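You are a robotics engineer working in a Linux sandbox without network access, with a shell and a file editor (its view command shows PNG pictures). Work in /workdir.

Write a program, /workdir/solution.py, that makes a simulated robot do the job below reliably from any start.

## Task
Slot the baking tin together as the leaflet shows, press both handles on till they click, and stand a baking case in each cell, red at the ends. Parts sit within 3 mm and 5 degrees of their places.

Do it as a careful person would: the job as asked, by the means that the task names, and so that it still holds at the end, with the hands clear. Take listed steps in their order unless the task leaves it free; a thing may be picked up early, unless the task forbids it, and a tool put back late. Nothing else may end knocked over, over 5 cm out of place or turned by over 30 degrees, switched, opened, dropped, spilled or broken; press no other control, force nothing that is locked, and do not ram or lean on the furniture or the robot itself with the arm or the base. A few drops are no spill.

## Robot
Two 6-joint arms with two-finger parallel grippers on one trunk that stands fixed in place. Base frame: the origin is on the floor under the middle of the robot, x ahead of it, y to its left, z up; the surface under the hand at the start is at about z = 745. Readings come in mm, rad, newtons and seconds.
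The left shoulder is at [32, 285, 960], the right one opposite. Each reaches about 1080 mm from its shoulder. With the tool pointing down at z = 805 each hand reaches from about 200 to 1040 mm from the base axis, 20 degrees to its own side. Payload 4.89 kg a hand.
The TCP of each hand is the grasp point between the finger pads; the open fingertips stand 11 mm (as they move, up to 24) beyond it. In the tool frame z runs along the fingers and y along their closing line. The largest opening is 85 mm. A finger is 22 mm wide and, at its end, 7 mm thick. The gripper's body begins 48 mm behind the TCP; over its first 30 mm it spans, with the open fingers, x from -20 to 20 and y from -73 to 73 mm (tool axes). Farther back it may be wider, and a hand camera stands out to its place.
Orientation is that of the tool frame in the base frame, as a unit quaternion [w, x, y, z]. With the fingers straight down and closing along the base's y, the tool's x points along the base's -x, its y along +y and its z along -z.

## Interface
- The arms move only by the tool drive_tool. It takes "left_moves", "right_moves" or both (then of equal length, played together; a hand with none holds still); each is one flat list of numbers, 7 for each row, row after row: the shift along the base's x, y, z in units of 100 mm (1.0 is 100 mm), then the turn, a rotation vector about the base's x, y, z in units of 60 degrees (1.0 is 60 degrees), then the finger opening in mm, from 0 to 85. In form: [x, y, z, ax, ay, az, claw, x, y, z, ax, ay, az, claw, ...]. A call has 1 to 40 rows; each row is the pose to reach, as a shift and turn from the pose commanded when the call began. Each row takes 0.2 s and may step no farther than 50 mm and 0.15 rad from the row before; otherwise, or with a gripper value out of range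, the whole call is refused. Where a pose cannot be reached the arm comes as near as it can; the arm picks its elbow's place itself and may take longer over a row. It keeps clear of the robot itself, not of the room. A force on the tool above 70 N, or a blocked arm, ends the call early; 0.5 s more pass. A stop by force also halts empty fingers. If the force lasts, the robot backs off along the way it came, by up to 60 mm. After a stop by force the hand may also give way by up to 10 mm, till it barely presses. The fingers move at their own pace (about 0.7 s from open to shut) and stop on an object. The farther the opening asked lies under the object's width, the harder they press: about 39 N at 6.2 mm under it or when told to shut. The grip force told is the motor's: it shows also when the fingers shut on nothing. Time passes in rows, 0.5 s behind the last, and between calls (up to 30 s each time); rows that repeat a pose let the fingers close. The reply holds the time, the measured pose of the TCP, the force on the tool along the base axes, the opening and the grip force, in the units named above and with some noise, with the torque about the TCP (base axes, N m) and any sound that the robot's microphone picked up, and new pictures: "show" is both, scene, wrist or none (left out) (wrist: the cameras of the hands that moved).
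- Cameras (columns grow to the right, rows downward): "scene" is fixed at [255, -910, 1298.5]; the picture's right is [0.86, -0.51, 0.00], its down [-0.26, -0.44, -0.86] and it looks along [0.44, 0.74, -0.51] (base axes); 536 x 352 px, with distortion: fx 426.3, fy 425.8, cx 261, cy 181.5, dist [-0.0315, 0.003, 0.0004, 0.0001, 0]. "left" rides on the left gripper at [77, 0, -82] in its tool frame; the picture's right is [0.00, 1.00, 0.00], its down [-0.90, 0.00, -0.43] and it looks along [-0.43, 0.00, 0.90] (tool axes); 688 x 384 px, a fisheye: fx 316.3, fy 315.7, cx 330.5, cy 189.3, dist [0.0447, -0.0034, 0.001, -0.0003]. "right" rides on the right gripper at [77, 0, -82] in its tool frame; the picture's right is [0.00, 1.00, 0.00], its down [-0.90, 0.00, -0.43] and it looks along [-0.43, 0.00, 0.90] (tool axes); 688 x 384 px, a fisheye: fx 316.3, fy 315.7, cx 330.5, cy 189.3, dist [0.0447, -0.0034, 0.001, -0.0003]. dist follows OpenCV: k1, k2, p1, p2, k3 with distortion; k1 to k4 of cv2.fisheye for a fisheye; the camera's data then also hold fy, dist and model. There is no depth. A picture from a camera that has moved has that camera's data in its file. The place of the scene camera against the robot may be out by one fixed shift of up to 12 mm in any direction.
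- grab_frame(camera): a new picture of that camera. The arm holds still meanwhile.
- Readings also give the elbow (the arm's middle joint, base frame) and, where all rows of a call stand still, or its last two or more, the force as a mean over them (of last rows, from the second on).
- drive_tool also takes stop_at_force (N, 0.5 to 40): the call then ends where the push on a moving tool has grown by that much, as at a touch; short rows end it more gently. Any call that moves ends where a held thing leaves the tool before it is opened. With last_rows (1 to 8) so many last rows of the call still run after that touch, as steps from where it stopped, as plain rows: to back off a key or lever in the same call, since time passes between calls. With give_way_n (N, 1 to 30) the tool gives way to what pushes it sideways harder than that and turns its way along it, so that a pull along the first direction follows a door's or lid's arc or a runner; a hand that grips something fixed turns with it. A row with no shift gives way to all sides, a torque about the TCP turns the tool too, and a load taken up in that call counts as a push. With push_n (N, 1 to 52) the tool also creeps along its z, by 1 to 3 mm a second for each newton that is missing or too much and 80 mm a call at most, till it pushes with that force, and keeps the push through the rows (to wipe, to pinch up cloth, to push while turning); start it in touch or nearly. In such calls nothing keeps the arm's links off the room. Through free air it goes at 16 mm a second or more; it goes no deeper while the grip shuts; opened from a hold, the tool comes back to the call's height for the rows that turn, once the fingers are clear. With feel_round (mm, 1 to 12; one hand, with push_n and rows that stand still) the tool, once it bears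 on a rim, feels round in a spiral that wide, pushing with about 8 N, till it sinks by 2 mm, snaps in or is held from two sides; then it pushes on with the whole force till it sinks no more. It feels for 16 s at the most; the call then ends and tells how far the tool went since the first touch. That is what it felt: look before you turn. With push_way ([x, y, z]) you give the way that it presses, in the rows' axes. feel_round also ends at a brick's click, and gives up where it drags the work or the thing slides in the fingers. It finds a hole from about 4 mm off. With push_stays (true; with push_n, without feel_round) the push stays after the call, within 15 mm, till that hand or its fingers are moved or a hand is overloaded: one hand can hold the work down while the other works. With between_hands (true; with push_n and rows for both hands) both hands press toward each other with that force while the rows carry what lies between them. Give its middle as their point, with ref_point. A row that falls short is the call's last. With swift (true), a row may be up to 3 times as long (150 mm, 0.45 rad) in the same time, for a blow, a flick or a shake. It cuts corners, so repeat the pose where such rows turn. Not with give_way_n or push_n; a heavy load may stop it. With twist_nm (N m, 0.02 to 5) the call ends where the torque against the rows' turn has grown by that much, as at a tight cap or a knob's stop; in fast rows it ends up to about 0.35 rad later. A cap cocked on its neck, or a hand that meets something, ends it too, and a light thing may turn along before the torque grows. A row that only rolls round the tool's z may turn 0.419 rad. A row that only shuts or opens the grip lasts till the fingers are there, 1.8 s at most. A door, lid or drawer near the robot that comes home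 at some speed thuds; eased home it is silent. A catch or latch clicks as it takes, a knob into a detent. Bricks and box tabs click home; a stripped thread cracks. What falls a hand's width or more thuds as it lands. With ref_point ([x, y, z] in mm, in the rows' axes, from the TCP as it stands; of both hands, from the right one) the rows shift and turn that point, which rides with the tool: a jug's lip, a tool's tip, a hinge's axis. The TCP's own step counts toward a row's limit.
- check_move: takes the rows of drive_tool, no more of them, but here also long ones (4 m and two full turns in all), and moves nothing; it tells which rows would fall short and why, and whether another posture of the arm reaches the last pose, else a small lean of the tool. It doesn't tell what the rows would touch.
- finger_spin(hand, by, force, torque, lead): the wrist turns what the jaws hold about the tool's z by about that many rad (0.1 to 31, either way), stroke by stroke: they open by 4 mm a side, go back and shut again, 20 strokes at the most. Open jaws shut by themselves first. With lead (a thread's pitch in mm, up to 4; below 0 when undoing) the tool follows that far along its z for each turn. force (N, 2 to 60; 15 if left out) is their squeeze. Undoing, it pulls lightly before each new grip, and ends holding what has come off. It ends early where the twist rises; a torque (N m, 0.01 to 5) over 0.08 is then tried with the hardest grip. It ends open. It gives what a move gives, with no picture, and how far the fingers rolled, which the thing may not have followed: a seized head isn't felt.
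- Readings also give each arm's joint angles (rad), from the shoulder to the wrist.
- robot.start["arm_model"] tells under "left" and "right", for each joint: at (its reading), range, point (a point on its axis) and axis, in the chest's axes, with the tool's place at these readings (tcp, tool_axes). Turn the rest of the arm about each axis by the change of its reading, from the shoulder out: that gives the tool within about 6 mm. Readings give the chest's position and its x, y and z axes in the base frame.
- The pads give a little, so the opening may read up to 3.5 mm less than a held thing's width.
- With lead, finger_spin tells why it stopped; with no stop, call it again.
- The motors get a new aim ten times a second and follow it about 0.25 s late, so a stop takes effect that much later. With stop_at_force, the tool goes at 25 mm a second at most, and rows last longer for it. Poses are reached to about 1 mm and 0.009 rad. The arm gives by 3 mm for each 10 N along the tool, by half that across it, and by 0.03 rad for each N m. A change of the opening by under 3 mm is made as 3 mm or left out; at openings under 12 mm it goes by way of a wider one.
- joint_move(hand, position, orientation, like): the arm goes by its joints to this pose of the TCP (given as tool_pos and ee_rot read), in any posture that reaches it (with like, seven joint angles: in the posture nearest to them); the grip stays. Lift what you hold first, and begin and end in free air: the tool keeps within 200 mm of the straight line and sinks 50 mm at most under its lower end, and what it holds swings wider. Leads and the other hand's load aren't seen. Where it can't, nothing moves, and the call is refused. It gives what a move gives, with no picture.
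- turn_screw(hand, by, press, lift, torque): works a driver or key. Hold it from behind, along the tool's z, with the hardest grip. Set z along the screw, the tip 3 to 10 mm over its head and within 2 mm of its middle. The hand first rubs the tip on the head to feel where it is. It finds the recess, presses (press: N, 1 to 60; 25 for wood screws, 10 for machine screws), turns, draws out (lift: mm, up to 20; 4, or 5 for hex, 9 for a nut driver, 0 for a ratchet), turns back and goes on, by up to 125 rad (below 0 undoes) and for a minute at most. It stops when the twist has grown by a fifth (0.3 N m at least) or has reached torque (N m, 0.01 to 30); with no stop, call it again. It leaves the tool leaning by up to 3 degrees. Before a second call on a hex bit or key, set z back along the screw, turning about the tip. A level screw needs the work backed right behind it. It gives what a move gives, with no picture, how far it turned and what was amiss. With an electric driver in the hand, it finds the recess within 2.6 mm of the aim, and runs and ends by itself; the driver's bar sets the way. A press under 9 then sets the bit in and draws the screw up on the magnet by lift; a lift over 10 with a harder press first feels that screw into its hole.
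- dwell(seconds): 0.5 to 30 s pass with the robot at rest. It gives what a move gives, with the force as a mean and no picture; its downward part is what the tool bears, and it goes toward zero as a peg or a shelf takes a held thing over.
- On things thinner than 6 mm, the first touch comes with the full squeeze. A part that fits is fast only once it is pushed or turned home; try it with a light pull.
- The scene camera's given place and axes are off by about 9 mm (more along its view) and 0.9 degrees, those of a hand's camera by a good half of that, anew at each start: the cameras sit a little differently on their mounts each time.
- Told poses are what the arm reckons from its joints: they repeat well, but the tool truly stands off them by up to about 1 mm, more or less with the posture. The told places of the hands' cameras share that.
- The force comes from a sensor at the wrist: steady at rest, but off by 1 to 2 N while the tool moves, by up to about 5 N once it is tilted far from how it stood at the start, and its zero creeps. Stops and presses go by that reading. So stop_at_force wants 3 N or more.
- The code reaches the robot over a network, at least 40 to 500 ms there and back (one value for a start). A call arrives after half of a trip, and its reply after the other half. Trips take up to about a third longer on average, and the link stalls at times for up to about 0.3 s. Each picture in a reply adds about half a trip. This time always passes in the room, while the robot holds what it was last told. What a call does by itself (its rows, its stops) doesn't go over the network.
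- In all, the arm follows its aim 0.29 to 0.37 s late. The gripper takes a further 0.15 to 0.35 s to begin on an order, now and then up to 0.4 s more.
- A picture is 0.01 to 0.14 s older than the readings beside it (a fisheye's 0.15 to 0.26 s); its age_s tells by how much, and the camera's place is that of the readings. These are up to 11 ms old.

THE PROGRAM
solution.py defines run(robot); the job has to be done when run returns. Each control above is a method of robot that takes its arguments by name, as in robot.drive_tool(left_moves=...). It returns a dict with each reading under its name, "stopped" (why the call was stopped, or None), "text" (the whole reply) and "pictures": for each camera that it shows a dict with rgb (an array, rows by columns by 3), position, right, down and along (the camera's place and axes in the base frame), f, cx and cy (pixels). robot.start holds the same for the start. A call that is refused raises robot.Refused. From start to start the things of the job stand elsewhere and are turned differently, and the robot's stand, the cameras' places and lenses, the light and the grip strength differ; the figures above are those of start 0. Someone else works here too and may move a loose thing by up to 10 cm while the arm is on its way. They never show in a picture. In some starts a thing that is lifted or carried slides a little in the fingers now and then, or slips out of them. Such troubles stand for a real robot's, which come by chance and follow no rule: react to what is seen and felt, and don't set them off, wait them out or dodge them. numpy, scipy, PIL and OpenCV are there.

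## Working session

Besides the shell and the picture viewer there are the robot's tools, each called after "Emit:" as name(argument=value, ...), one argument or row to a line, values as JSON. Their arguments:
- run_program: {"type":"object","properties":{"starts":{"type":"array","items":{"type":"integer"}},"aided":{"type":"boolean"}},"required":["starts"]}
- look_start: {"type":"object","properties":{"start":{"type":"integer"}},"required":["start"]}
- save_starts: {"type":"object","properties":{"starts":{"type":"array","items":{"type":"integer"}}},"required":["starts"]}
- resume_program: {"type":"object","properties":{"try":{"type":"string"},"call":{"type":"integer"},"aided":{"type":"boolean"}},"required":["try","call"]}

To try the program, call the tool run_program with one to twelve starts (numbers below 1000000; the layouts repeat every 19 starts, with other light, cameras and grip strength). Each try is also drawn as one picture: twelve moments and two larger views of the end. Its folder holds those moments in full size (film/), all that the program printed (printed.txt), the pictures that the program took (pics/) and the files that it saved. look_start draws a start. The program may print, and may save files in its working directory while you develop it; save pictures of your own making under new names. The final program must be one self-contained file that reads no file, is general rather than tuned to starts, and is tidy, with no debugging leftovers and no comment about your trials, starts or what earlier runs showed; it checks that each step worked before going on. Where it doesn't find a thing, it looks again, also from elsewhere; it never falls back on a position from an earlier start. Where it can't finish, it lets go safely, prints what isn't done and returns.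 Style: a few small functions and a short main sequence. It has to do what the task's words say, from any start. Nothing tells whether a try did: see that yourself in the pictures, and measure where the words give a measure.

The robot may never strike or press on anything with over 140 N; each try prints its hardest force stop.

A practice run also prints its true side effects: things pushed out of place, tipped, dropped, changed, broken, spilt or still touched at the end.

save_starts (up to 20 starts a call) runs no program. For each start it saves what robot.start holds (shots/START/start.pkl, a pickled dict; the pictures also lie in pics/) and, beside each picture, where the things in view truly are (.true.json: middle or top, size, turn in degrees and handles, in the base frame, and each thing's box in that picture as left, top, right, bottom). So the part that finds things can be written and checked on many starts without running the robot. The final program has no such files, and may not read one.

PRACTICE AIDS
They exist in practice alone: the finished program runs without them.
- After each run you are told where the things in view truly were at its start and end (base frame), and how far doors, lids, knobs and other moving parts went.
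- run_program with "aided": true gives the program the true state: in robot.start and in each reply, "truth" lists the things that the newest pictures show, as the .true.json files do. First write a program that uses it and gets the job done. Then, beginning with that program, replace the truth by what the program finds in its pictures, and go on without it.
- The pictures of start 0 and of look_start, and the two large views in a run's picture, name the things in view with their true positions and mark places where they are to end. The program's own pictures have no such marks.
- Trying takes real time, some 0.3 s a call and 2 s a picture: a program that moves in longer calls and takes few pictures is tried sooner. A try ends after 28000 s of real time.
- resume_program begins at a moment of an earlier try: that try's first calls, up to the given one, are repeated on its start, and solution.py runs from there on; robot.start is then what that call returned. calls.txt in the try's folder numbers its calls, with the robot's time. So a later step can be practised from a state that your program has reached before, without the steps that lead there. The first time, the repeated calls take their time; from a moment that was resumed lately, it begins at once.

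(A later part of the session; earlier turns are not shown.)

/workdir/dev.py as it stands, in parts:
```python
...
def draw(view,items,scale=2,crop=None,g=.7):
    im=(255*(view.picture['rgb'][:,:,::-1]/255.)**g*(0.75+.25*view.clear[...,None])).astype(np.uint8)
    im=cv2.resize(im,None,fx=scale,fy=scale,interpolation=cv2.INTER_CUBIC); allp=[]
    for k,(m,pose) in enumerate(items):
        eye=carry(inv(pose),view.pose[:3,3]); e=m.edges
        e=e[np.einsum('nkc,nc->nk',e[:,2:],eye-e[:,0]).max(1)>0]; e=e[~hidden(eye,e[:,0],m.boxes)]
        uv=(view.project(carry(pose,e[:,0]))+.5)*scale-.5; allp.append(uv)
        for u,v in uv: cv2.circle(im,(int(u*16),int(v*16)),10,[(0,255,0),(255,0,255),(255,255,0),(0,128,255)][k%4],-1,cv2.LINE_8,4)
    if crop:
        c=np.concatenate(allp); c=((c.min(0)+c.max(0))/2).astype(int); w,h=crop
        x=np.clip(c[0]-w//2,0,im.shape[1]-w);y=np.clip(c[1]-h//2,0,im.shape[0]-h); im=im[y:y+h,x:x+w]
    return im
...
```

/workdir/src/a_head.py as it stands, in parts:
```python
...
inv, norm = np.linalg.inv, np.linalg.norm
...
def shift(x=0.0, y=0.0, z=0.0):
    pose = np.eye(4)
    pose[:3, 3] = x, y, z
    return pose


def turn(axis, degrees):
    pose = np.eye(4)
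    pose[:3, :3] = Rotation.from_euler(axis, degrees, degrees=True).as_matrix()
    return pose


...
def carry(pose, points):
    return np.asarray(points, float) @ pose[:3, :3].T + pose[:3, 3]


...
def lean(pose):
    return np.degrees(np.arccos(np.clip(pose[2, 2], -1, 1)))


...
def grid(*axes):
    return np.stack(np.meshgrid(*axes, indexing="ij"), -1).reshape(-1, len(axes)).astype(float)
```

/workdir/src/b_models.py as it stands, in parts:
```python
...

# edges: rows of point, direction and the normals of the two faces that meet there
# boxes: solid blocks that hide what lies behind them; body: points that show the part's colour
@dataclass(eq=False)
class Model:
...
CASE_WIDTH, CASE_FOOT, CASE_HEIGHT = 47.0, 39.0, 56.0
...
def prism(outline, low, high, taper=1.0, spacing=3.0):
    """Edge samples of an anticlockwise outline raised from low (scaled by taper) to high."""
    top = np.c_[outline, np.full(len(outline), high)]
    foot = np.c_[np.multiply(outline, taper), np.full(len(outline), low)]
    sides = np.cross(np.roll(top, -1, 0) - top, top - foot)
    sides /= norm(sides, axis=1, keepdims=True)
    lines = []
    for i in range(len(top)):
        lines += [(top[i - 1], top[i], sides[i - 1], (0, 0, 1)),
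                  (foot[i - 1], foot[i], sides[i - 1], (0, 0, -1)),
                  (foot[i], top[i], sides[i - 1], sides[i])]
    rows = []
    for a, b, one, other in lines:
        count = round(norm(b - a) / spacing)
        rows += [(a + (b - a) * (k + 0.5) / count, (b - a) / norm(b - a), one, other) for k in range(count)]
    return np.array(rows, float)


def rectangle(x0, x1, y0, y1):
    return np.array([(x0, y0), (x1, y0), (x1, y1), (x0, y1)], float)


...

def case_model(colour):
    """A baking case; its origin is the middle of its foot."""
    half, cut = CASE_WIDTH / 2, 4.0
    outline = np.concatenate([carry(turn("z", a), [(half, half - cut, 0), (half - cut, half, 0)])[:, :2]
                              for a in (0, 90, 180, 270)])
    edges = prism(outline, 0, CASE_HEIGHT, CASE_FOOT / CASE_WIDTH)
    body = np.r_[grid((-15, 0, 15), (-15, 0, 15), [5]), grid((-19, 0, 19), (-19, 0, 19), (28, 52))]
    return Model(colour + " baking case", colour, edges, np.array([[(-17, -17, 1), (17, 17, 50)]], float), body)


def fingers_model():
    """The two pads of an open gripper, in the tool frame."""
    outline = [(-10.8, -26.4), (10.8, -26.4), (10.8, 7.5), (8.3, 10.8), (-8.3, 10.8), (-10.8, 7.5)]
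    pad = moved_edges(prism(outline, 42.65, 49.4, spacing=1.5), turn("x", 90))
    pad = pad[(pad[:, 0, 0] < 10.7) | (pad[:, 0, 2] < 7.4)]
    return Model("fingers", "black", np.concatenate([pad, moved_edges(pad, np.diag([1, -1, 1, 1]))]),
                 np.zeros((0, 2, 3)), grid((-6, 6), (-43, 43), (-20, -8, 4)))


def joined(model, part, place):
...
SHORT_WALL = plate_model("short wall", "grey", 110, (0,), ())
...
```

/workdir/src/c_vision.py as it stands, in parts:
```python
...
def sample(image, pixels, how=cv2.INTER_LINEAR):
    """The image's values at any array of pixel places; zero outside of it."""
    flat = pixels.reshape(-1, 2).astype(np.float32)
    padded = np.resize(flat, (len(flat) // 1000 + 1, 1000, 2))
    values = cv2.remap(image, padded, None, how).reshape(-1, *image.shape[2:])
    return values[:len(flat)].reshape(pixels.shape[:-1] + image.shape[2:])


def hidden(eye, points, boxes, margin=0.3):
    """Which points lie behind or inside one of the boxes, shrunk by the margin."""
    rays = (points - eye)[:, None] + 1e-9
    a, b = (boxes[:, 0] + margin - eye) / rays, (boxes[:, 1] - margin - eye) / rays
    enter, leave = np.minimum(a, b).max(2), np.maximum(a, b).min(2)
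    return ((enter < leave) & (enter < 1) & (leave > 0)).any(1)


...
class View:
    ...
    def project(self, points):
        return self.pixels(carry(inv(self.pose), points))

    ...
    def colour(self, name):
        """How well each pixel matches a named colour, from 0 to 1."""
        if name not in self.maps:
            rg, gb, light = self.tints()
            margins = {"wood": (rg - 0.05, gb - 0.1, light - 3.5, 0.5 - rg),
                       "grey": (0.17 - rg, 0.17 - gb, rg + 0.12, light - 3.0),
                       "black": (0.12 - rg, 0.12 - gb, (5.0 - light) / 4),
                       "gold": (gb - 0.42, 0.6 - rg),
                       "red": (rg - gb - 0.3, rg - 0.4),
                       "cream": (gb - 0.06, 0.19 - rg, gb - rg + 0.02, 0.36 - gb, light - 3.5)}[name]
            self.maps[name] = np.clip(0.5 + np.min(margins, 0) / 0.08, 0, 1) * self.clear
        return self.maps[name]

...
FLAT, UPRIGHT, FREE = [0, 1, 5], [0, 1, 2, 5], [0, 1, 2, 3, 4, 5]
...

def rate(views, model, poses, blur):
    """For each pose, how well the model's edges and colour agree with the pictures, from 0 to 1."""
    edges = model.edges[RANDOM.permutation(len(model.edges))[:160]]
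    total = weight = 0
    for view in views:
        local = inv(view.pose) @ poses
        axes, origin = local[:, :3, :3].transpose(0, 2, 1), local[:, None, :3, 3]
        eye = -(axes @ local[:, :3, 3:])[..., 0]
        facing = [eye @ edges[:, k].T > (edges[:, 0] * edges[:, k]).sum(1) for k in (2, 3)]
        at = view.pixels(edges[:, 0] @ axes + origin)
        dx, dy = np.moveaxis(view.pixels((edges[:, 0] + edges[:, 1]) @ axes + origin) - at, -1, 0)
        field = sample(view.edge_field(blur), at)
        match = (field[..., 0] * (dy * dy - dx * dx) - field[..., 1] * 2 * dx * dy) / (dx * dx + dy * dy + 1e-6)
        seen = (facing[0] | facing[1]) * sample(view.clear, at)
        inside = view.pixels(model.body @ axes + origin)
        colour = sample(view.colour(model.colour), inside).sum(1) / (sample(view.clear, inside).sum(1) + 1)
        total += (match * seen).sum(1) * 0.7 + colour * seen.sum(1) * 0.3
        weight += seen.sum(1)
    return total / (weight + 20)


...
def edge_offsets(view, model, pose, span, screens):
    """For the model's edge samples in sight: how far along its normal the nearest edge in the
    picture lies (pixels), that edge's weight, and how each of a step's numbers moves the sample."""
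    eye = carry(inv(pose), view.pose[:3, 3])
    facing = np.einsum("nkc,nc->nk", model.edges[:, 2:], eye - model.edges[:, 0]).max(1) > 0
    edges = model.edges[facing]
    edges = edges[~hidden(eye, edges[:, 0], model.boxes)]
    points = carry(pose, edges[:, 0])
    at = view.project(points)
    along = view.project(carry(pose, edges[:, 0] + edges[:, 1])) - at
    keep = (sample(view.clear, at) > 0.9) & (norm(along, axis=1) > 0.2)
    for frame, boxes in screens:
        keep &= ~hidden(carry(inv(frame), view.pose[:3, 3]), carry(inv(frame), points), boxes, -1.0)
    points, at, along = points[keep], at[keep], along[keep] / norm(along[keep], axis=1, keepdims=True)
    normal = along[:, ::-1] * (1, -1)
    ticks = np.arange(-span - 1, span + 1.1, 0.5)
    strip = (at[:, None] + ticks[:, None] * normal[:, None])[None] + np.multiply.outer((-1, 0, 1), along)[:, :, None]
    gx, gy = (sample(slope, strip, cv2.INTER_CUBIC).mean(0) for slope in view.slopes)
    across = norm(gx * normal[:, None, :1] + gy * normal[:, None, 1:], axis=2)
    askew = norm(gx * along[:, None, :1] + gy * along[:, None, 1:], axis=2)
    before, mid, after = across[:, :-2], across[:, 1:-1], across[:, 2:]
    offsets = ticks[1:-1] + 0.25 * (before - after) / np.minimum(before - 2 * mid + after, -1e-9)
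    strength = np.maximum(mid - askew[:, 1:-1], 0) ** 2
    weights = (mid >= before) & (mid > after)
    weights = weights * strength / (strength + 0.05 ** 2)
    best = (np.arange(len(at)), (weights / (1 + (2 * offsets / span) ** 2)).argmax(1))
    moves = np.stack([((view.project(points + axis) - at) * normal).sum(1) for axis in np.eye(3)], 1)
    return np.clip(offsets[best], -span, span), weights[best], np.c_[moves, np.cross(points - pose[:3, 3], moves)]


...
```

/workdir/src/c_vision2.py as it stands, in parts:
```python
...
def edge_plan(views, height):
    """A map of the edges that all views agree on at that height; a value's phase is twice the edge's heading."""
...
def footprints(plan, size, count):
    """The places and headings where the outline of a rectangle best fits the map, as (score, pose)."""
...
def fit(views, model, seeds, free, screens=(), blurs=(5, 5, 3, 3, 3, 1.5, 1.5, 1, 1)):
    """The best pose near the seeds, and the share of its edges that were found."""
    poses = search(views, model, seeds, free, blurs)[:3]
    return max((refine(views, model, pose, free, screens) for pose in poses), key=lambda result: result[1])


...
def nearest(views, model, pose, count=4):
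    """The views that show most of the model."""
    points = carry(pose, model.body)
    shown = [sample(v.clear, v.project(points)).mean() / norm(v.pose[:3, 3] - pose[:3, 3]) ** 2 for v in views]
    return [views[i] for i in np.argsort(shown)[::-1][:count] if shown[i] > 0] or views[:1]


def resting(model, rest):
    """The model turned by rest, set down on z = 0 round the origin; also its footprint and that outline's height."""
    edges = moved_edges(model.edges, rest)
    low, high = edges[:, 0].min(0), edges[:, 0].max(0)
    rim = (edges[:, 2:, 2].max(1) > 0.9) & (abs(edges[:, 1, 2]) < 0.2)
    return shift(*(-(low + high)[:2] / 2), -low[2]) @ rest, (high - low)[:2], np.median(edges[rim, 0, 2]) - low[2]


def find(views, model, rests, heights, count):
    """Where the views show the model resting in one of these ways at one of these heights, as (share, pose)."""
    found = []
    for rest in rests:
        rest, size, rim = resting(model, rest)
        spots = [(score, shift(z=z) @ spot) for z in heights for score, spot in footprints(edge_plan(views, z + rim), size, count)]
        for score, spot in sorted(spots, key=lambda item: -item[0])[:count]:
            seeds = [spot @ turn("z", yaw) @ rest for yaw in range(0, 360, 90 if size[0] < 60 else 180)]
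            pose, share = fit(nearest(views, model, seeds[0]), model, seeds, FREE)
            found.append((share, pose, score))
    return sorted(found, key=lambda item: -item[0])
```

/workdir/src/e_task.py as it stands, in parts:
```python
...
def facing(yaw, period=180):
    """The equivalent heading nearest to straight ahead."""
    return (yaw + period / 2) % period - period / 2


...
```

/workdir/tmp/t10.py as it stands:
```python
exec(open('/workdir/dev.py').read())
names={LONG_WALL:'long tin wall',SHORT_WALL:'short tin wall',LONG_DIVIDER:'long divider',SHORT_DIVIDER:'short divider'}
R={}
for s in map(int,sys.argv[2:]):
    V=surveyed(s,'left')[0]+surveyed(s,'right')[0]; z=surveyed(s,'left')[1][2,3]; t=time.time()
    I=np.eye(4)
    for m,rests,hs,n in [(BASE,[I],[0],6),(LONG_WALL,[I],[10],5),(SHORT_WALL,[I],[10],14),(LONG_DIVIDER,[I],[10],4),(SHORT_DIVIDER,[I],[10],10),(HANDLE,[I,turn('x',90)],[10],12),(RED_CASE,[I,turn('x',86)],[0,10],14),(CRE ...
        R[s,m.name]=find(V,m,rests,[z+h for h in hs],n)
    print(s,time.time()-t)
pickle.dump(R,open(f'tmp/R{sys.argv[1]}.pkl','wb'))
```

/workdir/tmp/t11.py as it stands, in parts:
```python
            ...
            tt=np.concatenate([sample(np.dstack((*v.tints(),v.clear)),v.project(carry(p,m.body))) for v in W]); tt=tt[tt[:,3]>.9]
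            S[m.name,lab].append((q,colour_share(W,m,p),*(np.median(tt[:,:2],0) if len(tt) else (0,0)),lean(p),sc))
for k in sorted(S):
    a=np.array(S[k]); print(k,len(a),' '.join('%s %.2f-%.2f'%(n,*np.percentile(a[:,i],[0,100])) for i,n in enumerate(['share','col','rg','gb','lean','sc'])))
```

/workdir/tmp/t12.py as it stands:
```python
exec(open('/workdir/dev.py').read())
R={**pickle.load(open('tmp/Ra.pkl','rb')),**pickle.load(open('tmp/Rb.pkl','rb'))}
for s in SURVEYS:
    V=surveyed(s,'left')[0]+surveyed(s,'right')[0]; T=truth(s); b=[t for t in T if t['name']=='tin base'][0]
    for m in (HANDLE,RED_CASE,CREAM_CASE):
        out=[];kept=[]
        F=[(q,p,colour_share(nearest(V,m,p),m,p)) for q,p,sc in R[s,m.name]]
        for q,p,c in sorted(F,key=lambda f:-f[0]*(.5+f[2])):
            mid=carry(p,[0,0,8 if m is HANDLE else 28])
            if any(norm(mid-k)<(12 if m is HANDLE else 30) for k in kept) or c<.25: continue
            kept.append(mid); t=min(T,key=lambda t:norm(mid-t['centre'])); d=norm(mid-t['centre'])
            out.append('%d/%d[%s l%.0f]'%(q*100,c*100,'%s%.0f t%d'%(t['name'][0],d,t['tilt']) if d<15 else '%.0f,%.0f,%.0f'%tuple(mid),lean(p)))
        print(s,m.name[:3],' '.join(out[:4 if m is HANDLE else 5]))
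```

View /workdir/tmp/a.png

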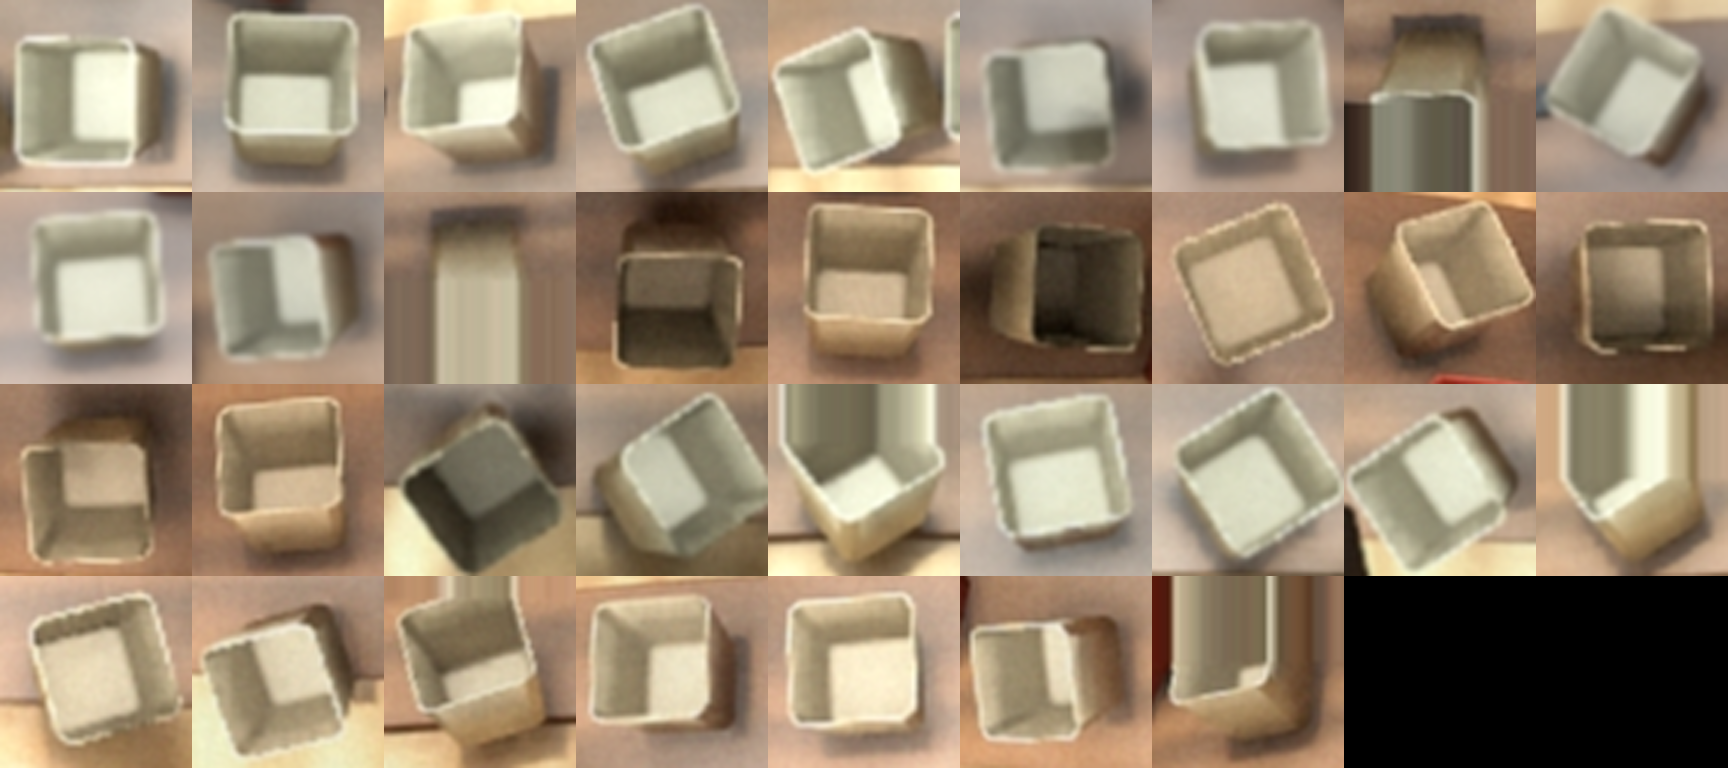

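View /workdir/tmp/b.png

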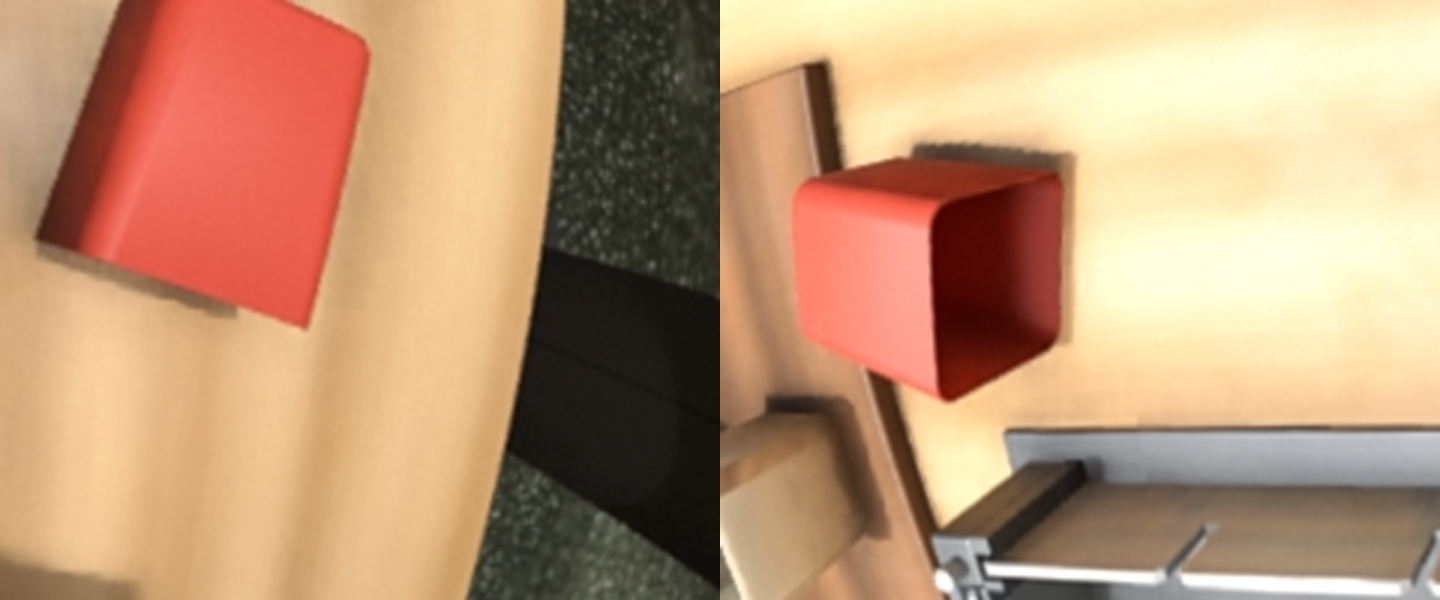

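```bash
cd /workdir; python3 - <<'E'
s=open('src/b_models.py').read()
s=s.replace('''# edges: rows of point, direction and the normals of the two faces that meet there
# boxes: solid blocks that hide what lies behind them; body: points that show the part's colour''',
'''# edges: rows of a point, a direction, the normals of the two faces that meet there, of which one must
#        face the eye, and of three planes that must all face it (zero where there is no such limit)
# boxes: solid blocks that hide what lies behind them; body: points that show the part's colour''')
s=s.replace("(b - a) / norm(b - a), one, other) for k in range(count)]\n    return np.array(rows, float)",
"(b - a) / norm(b - a), one, other) for k in range(count)]\n    return np.pad(np.array(rows, float), ((0, 0), (0, 3), (0, 0)))")
a=s.index('def case_model'); b=s.index('def fingers_model')
s=s[:a]+'''def case_model(colour):
    """A hollow baking case with rounded corners; its origin is the middle of its foot."""
    half, taper = CASE_WIDTH / 2, CASE_FOOT / CASE_WIDTH
    quarters = [turn("z", angle) for angle in (0, 90, 180, 270)]
    outline = np.concatenate([carry(q, [(half, half - 3.5, 0), (half - 3.5, half, 0)])[:, :2] for q in quarters])
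    outer = prism(outline, 0, CASE_HEIGHT, taper)
    rising = outer[:, 1, 2] > 0.5
    silhouettes = [outer[rising][:, rows] * np.c_[[1, 1, 1, 1, -1, 0, 0]] for rows in ([0, 1, 2, 2, 3, 5, 6], [0, 1, 3, 3, 2, 5, 6])]
    floor = prism(outline * (taper - 0.04), 0, 1.2, spacing=3)
    floor = floor[floor[:, 3, 2] > 0.5]
    mouth = rectangle(1 - half, half - 1, 1 - half, half - 1)
    rays = np.c_[mouth, np.full(4, CASE_HEIGHT)] - floor[:, :1]
    floor[:, 2:] = np.cross(rays, np.roll(rays, -1, 1))[:, [0, 0, 1, 2, 3]]
    body = np.r_[grid((-15, 0, 15), (-15, 0, 15), [5]), grid((-19, 0, 19), (-19, 0, 19), (28, 52))]
    return Model(colour + " baking case", colour, np.concatenate([outer[~rising], *silhouettes, floor]),
                 np.array([[(-19, -19, 1), (19, 19, 52)]], float), body)


'''+s[b:]
open('src/b_models.py','w').write(s)
s=open('src/c_vision.py').read()
s=s.replace('''def rate(views''','''def in_sight(edges, eyes):
    """For each eye, which edges face it."""
    normals = edges[:, 2:].transpose(1, 2, 0)
    front = eyes @ normals >= (normals * edges[:, 0].T).sum(1, keepdims=True)
    return front[:2].any(0) & front[2:].all(0)


def rate(views''')
s=s.replace("        facing = [eye @ edges[:, k].T > (edges[:, 0] * edges[:, k]).sum(1) for k in (2, 3)]\n","")
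s=s.replace("seen = (facing[0] | facing[1]) * sample","seen = in_sight(edges, eye) * sample")
s=s.replace('''    facing = np.einsum("nkc,nc->nk", model.edges[:, 2:], eye - model.edges[:, 0]).max(1) > 0
    edges = model.edges[facing]
    edges = edges[~hidden(eye, edges[:, 0], model.boxes)]
''','''    edges = model.edges[in_sight(model.edges, eye[None])[0]]
    edges = edges[edges[:, 6].any(1) | ~hidden(eye, edges[:, 0], model.boxes)]
''')
s=s.replace("[:160]]","[:240]]")
s=s.replace('''"wood": (rg - 0.05, gb - 0.1, light - 3.5, 0.5 - rg)''','''"wood": (rg + gb - 0.18, rg + 0.02)''')
s=s.replace('''"grey": (0.17 - rg, 0.17 - gb, rg + 0.12, light - 3.0)''','''"grey": (0.22 - rg, 0.22 - gb, rg + 0.12, light - 3.0)''').replace('"gold": (gb - 0.42, 0.6 - rg)','"gold": (gb - 0.36, gb - rg - 0.12)')
open('src/c_vision.py','w').write(s)
s=open('src/c_vision2.py').read()
s=s.replace("rim = (edges[:, 2:, 2].max(1) > 0.9) & (abs(edges[:, 1, 2]) < 0.2)","rim = (edges[:, 2:4, 2].max(1) > 0.9) & (abs(edges[:, 1, 2]) < 0.2) & ~edges[:, 6].any(1)")
a=s.index('def find(')
s=s[:a]+'''def share_of(views, colour, points):
    """How many of the points show that colour."""
    at = [view.project(points) for view in views]
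    shown = sum(sample(view.colour(colour), pixels).sum() for view, pixels in zip(views, at))
    return shown / (sum(sample(view.clear, pixels).sum() for view, pixels in zip(views, at)) + 1)


def loose_fit(views, model, seeds):
    """Like fit, but the part is only taken to be tipped out of the seeds' attitude if that fits clearly better."""
    level, tipped = fit(views, model, seeds, UPRIGHT), fit(views, model, seeds, FREE)
    return tipped if tipped[1] > level[1] + 0.06 else level


def find(views, model, rests, heights, count):
    """Where the views show the model resting in one of these ways at one of these heights, as (share, pose)."""
    found = []
    for rest in rests:
        rest, size, rim = resting(model, rest)
        spots = [(score, shift(z=z) @ spot) for z in heights for score, spot in footprints(edge_plan(views, z + rim), size, count)]
        for score, spot in spots:
            seeds = [spot @ turn("z", yaw) @ rest for yaw in range(0, 360, 90 if size[0] < 60 else 180)]
            near = nearest(views, model, seeds[0])
            around = carry(spot, np.c_[grid((-1, 0, 1), (-1, 0, 1)) * (size / 2 + 35), np.zeros(9)])
            col, wood = share_of(near, model.colour, carry(seeds[0], model.body)), share_of(near, "wood", around)
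            if col > 0.3 and wood > 0.3:
                pose, share = loose_fit(near, model, seeds)
                found.append((share, pose, (score, col, wood)))
    return sorted(found, key=lambda item: -item[0])
'''
open('src/c_vision2.py','w').write(s)
s=open('dev.py').read()
s=s.replace("e=e[np.einsum('nkc,nc->nk',e[:,2:],eye-e[:,0]).max(1)>0]; e=e[~hidden(eye,e[:,0],m.boxes)]","e=e[in_sight(e,eye[None])[0]]; e=e[e[:,6].any(1)|~hidden(eye,e[:,0],m.boxes)]")
open('dev.py','w').write(s)
s=open('tmp/t10.py').read()
s=s.replace("[10],5)","[10],8)").replace("(SHORT_WALL,[I],[10],14)","(SHORT_WALL,[I],[10],20)").replace("[10],10),","[10],20),").replace("[10],12)","[10],20)").replace("[0,10],14","[0,10],16")
open('tmp/t10.py','w').write(s)
s=open('tmp/t11.py').read()
s=s.replace("lean(p),sc))","lean(p),*sc))").replace("'lean','sc']","'lean','sc','c0','wood']")
open('tmp/t11.py','w').write(s)
E
export OMP_NUM_THREADS=1; (python3 tmp/t10.py a 0 1 2 3 5 6 & python3 tmp/t10.py b 8 10 11 13 14 15; wait) | tr '\n' ' ' | cut -c1-100
```

```text
8 73.93174600601196 10 74.34460067749023 11 72.33500003814697 13 82.58818554878235 14 85.57476663589
```

```bash
cd /workdir; python3 tmp/t11.py; python3 tmp/t12.py
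```

```text
('long divider', 'TRUE') 12 share 0.66-0.85 col 0.71-0.90 rg 0.24-0.32 gb 0.46-0.66 lean 0.00-2.17 sc 0.58-0.62 c0 0.76-0.96 wood 0.66-0.96
('long divider', 'on short divider') 1 share 0.48-0.48 col 0.48-0.48 rg 0.28-0.28 gb 0.35-0.35 lean 0.00-0.00 sc 0.39-0.39 c0 0.55-0.55 wood 0.96-0.96
('long divider', 'other') 1 share 0.30-0.30 col 0.46-0.46 rg 0.24-0.24 gb 0.37-0.37 lean 0.00-0.00 sc 0.40-0.40 c0 0.35-0.35 wood 0.87-0.87
('long wall', 'TRUE') 24 share 0.65-0.85 col 0.76-0.99 rg 0.05-0.18 gb 0.03-0.14 lean 0.00-13.09 sc 0.52-0.63 c0 0.80-0.99 wood 0.59-0.97
('long wall', 'on long tin wall') 2 share 0.33-0.34 col 0.44-0.47 rg 0.16-0.18 gb 0.20-0.20 lean 0.00-0.00 sc 0.37-0.39 c0 0.40-0.41 wood 0.83-0.96
('long wall', 'on short divider') 3 share 0.44-0.52 col 0.26-0.42 rg 0.12-0.21 gb 0.25-0.37 lean 0.00-0.00 sc 0.34-0.40 c0 0.30-0.37 wood 0.59-0.91
('long wall', 'on short tin wall') 2 share 0.37-0.48 col 0.47-0.60 rg 0.14-0.19 gb 0.15-0.28 lean 0.00-0.00 sc 0.37-0.38 c0 0.52-0.60 wood 0.95-0.96
('long wall', 'other') 9 share 0.35-0.61 col 0.50-0.99 rg 0.06-0.20 gb 0.06-0.20 lean 0.00-29.33 sc 0.36-0.45 c0 0.34-0.80 wood 0.51-0.95
('short divider', 'TRUE') 36 share 0.46-0.89 col 0.50-0.99 rg 0.19-0.38 gb 0.37-0.77 lean 0.00-7.93 sc 0.50-0.69 c0 0.38-0.99 wood 0.80-0.97
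('short divider', 'on long divider') 32 share 0.45-0.81 col 0.70-0.98 rg 0.23-0.37 gb 0.45-0.72 lean 0.00-19.48 sc 0.39-0.61 c0 0.51-0.95 wood 0.62-0.97
('short divider', 'other') 25 share 0.22-0.65 col 0.06-0.96 rg 0.11-0.31 gb 0.32-0.80 lean 0.00-43.07 sc 0.35-0.57 c0 0.31-0.98 wood 0.70-0.97
('short wall', 'TRUE') 24 share 0.50-0.79 col 0.96-0.99 rg 0.02-0.14 gb 0.01-0.14 lean 0.00-0.00 sc 0.47-0.62 c0 0.94-0.99 wood 0.75-0.97
('short wall', 'on long tin wall') 70 share 0.56-0.81 col 0.71-0.99 rg 0.05-0.19 gb 0.02-0.15 lean 0.00-16.52 sc 0.47-0.62 c0 0.75-0.99 wood 0.58-0.97
('short wall', 'on short divider') 3 share 0.66-0.72 col 0.28-0.45 rg 0.07-0.24 gb 0.25-0.48 lean 0.00-0.00 sc 0.39-0.56 c0 0.30-0.52 wood 0.73-0.96
('short wall', 'other') 22 share 0.37-0.89 col 0.65-0.99 rg 0.04-0.18 gb 0.02-0.14 lean 0.00-34.22 sc 0.40-0.57 c0 0.32-0.99 wood 0.54-0.94
('tin base', 'TRUE') 12 share 0.59-0.76 col 0.98-0.99 rg -0.01-0.01 gb -0.01-0.00 lean 0.00-0.00 sc 0.39-0.49 c0 0.98-0.99 wood 0.72-0.85
('tin base', 'other') 31 share 0.13-0.34 col 0.31-0.63 rg -0.02-0.25 gb 0.01-0.27 lean 0.00-6.47 sc 0.23-0.38 c0 0.30-0.56 wood 0.53-0.96
0 han 75/97[759,-482,787 l87] 72/73[777,-566,758 l0] 63/44[901,-281,752 l133] 35/43[898,-251,758 l0]
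0 red 81/96[r3 t0 l2] 80/97[814,-354,780 l2] 79/96[r3 t0 l0] 67/97[r3 t0 l0]
0 cre 62/87[c1 t0 l0] 60/84[c12 t0 l0] 60/85[c1 t0 l0] 67/63[c8 t0 l0] 62/60[918,-297,775 l86]
1 han 69/97[619,-406,765 l0] 64/98[619,-352,766 l0] 52/58[621,-415,738 l90]
1 red 69/98[r2 t0 l3] 68/98[672,-197,783 l2] 68/97[r3 t0 l3] 66/97[r2 t0 l4]
1 cre 64/86[c3 t0 l1] 60/86[c2 t0 l0] 59/85[c3 t0 l2] 56/75[c5 t0 l0] 45/88[754,-96,781 l9]
2 han 63/94[735,-514,754 l0] 64/89[728,-456,765 l0] 35/54[868,-202,753 l44]
2 red 69/98[772,-315,782 l3] 68/95[524,-506,764 l0] 62/97[r5 t0 l3] 60/97[r2 t0 l0]
2 cre 62/85[c2 t0 l2] 58/77[c11 t0 l0] 57/80[624,-515,749 l86] 57/79[c2 t0 l3] 52/64[875,-189,781 l62]
3 han 72/96[656,-361,763 l90] 72/88[620,-300,763 l0]
3 red 68/98[687,-211,779 l0] 66/98[r1 t0 l3] 61/98[r2 t0 l0] 60/98[r1 t0 l0]
3 cre 65/87[c2 t0 l0] 60/87[c2 t0 l2] 54/86[c1 t0 l0] 57/75[c2 t0 l0] 50/79[759,-16,774 l20]
5 han 82/95[620,-455,763 l0] 77/89[669,-370,760 l90] 59/37[736,-138,761 l10]
5 red 79/98[661,-285,781 l0] 79/98[r3 t0 l0] 75/98[r4 t0 l0] 75/97[r2 t0 l0]
5 cre 73/87[c1 t0 l0] 72/77[c1 t0 l0] 66/81[c1 t0 l0] 65/76[c2 t0 l0] 55/95[695,553,774 l16]
6 han 76/98[713,-406,760 l90] 71/97[670,-360,763 l0]
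6 red 76/97[799,-285,772 l2] 74/98[r1 t0 l0] 68/98[r2 t0 l0] 66/96[r1 t0 l0]
6 cre 67/80[c2 t0 l0] 66/82[c2 t0 l0] 62/85[c3 t0 l0] 66/73[c1 t0 l3] 60/79[827,-70,783 l63]
8 han 80/95[670,-345,764 l0] 80/91[670,-400,765 l0]
8 red 77/98[r1 t0 l0] 74/98[r1 t87 l86] 72/98[738,-252,782 l0] 72/96[r1 t0 l0]
8 cre 67/89[c1 t0 l0] 69/84[c1 t0 l0] 72/79[c2 t0 l0] 65/85[c2 t0 l0] 53/81[823,-62,780 l68]
10 han 74/92[672,-506,758 l0] 71/90[670,-450,762 l0]
10 red 78/98[802,-371,765 l86] 75/96[r13 t0 l0] 75/96[r3 t0 l2] 70/98[r3 t0 l0]
10 cre 78/88[c9 t0 l0] 71/81[c2 t0 l0] 67/76[c2 t0 l2] 64/76[c1 t0 l0] 56/69[825,-186,753 l108]
11 han 70/94[569,-505,762 l0] 67/90[570,-450,763 l0]
11 red 79/96[r1 t0 l2] 71/98[r6 t0 l3] 70/98[610,-335,780 l0] 71/97[r1 t21 l23]
11 cre 66/86[c1 t16 l17] 60/96[c12 t0 l10] 67/73[c1 t0 l0] 65/69[c2 t0 l0] 55/59[714,-171,778 l93]
13 han 74/88[770,-399,764 l0] 73/82[770,-454,763 l0] 52/59[773,-451,780 l108]
13 red 73/98[r0 t0 l0] 71/97[r3 t0 l0] 71/98[r1 t0 l0] 67/93[810,-285,782 l0]
13 cre 68/83[c3 t0 l0] 62/94[c3 t0 l0] 66/83[c1 t0 l0] 63/70[c2 t0 l0] 49/90[908,-181,779 l22]
14 han 77/83[771,-450,763 l0] 66/84[793,-480,772 l31] 62/27[882,-156,758 l64]
14 red 84/98[r2 t0 l0] 78/98[811,-363,781 l0] 75/96[r0 t0 l0] 73/97[r3 t0 l0]
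14 cre 72/91[c2 t0 l0] 74/74[c8 t0 l0] 60/88[904,-172,781 l41] 61/82[c0 t0 l0] 66/68[c2 t0 l0]
15 han 79/93[770,-405,763 l0] 77/93[790,-337,761 l90] 35/54[907,-61,761 l0]
15 red 78/98[833,-195,782 l3] 71/98[r2 t0 l0] 69/97[r1 t0 l0] 49/96[r9 t28 l9]
15 cre 64/81[c2 t0 l0] 64/81[c3 t0 l0] 66/76[c3 t0 l0] 62/84[c2 t0 l0] 46/91[924,-48,783 l0]
```

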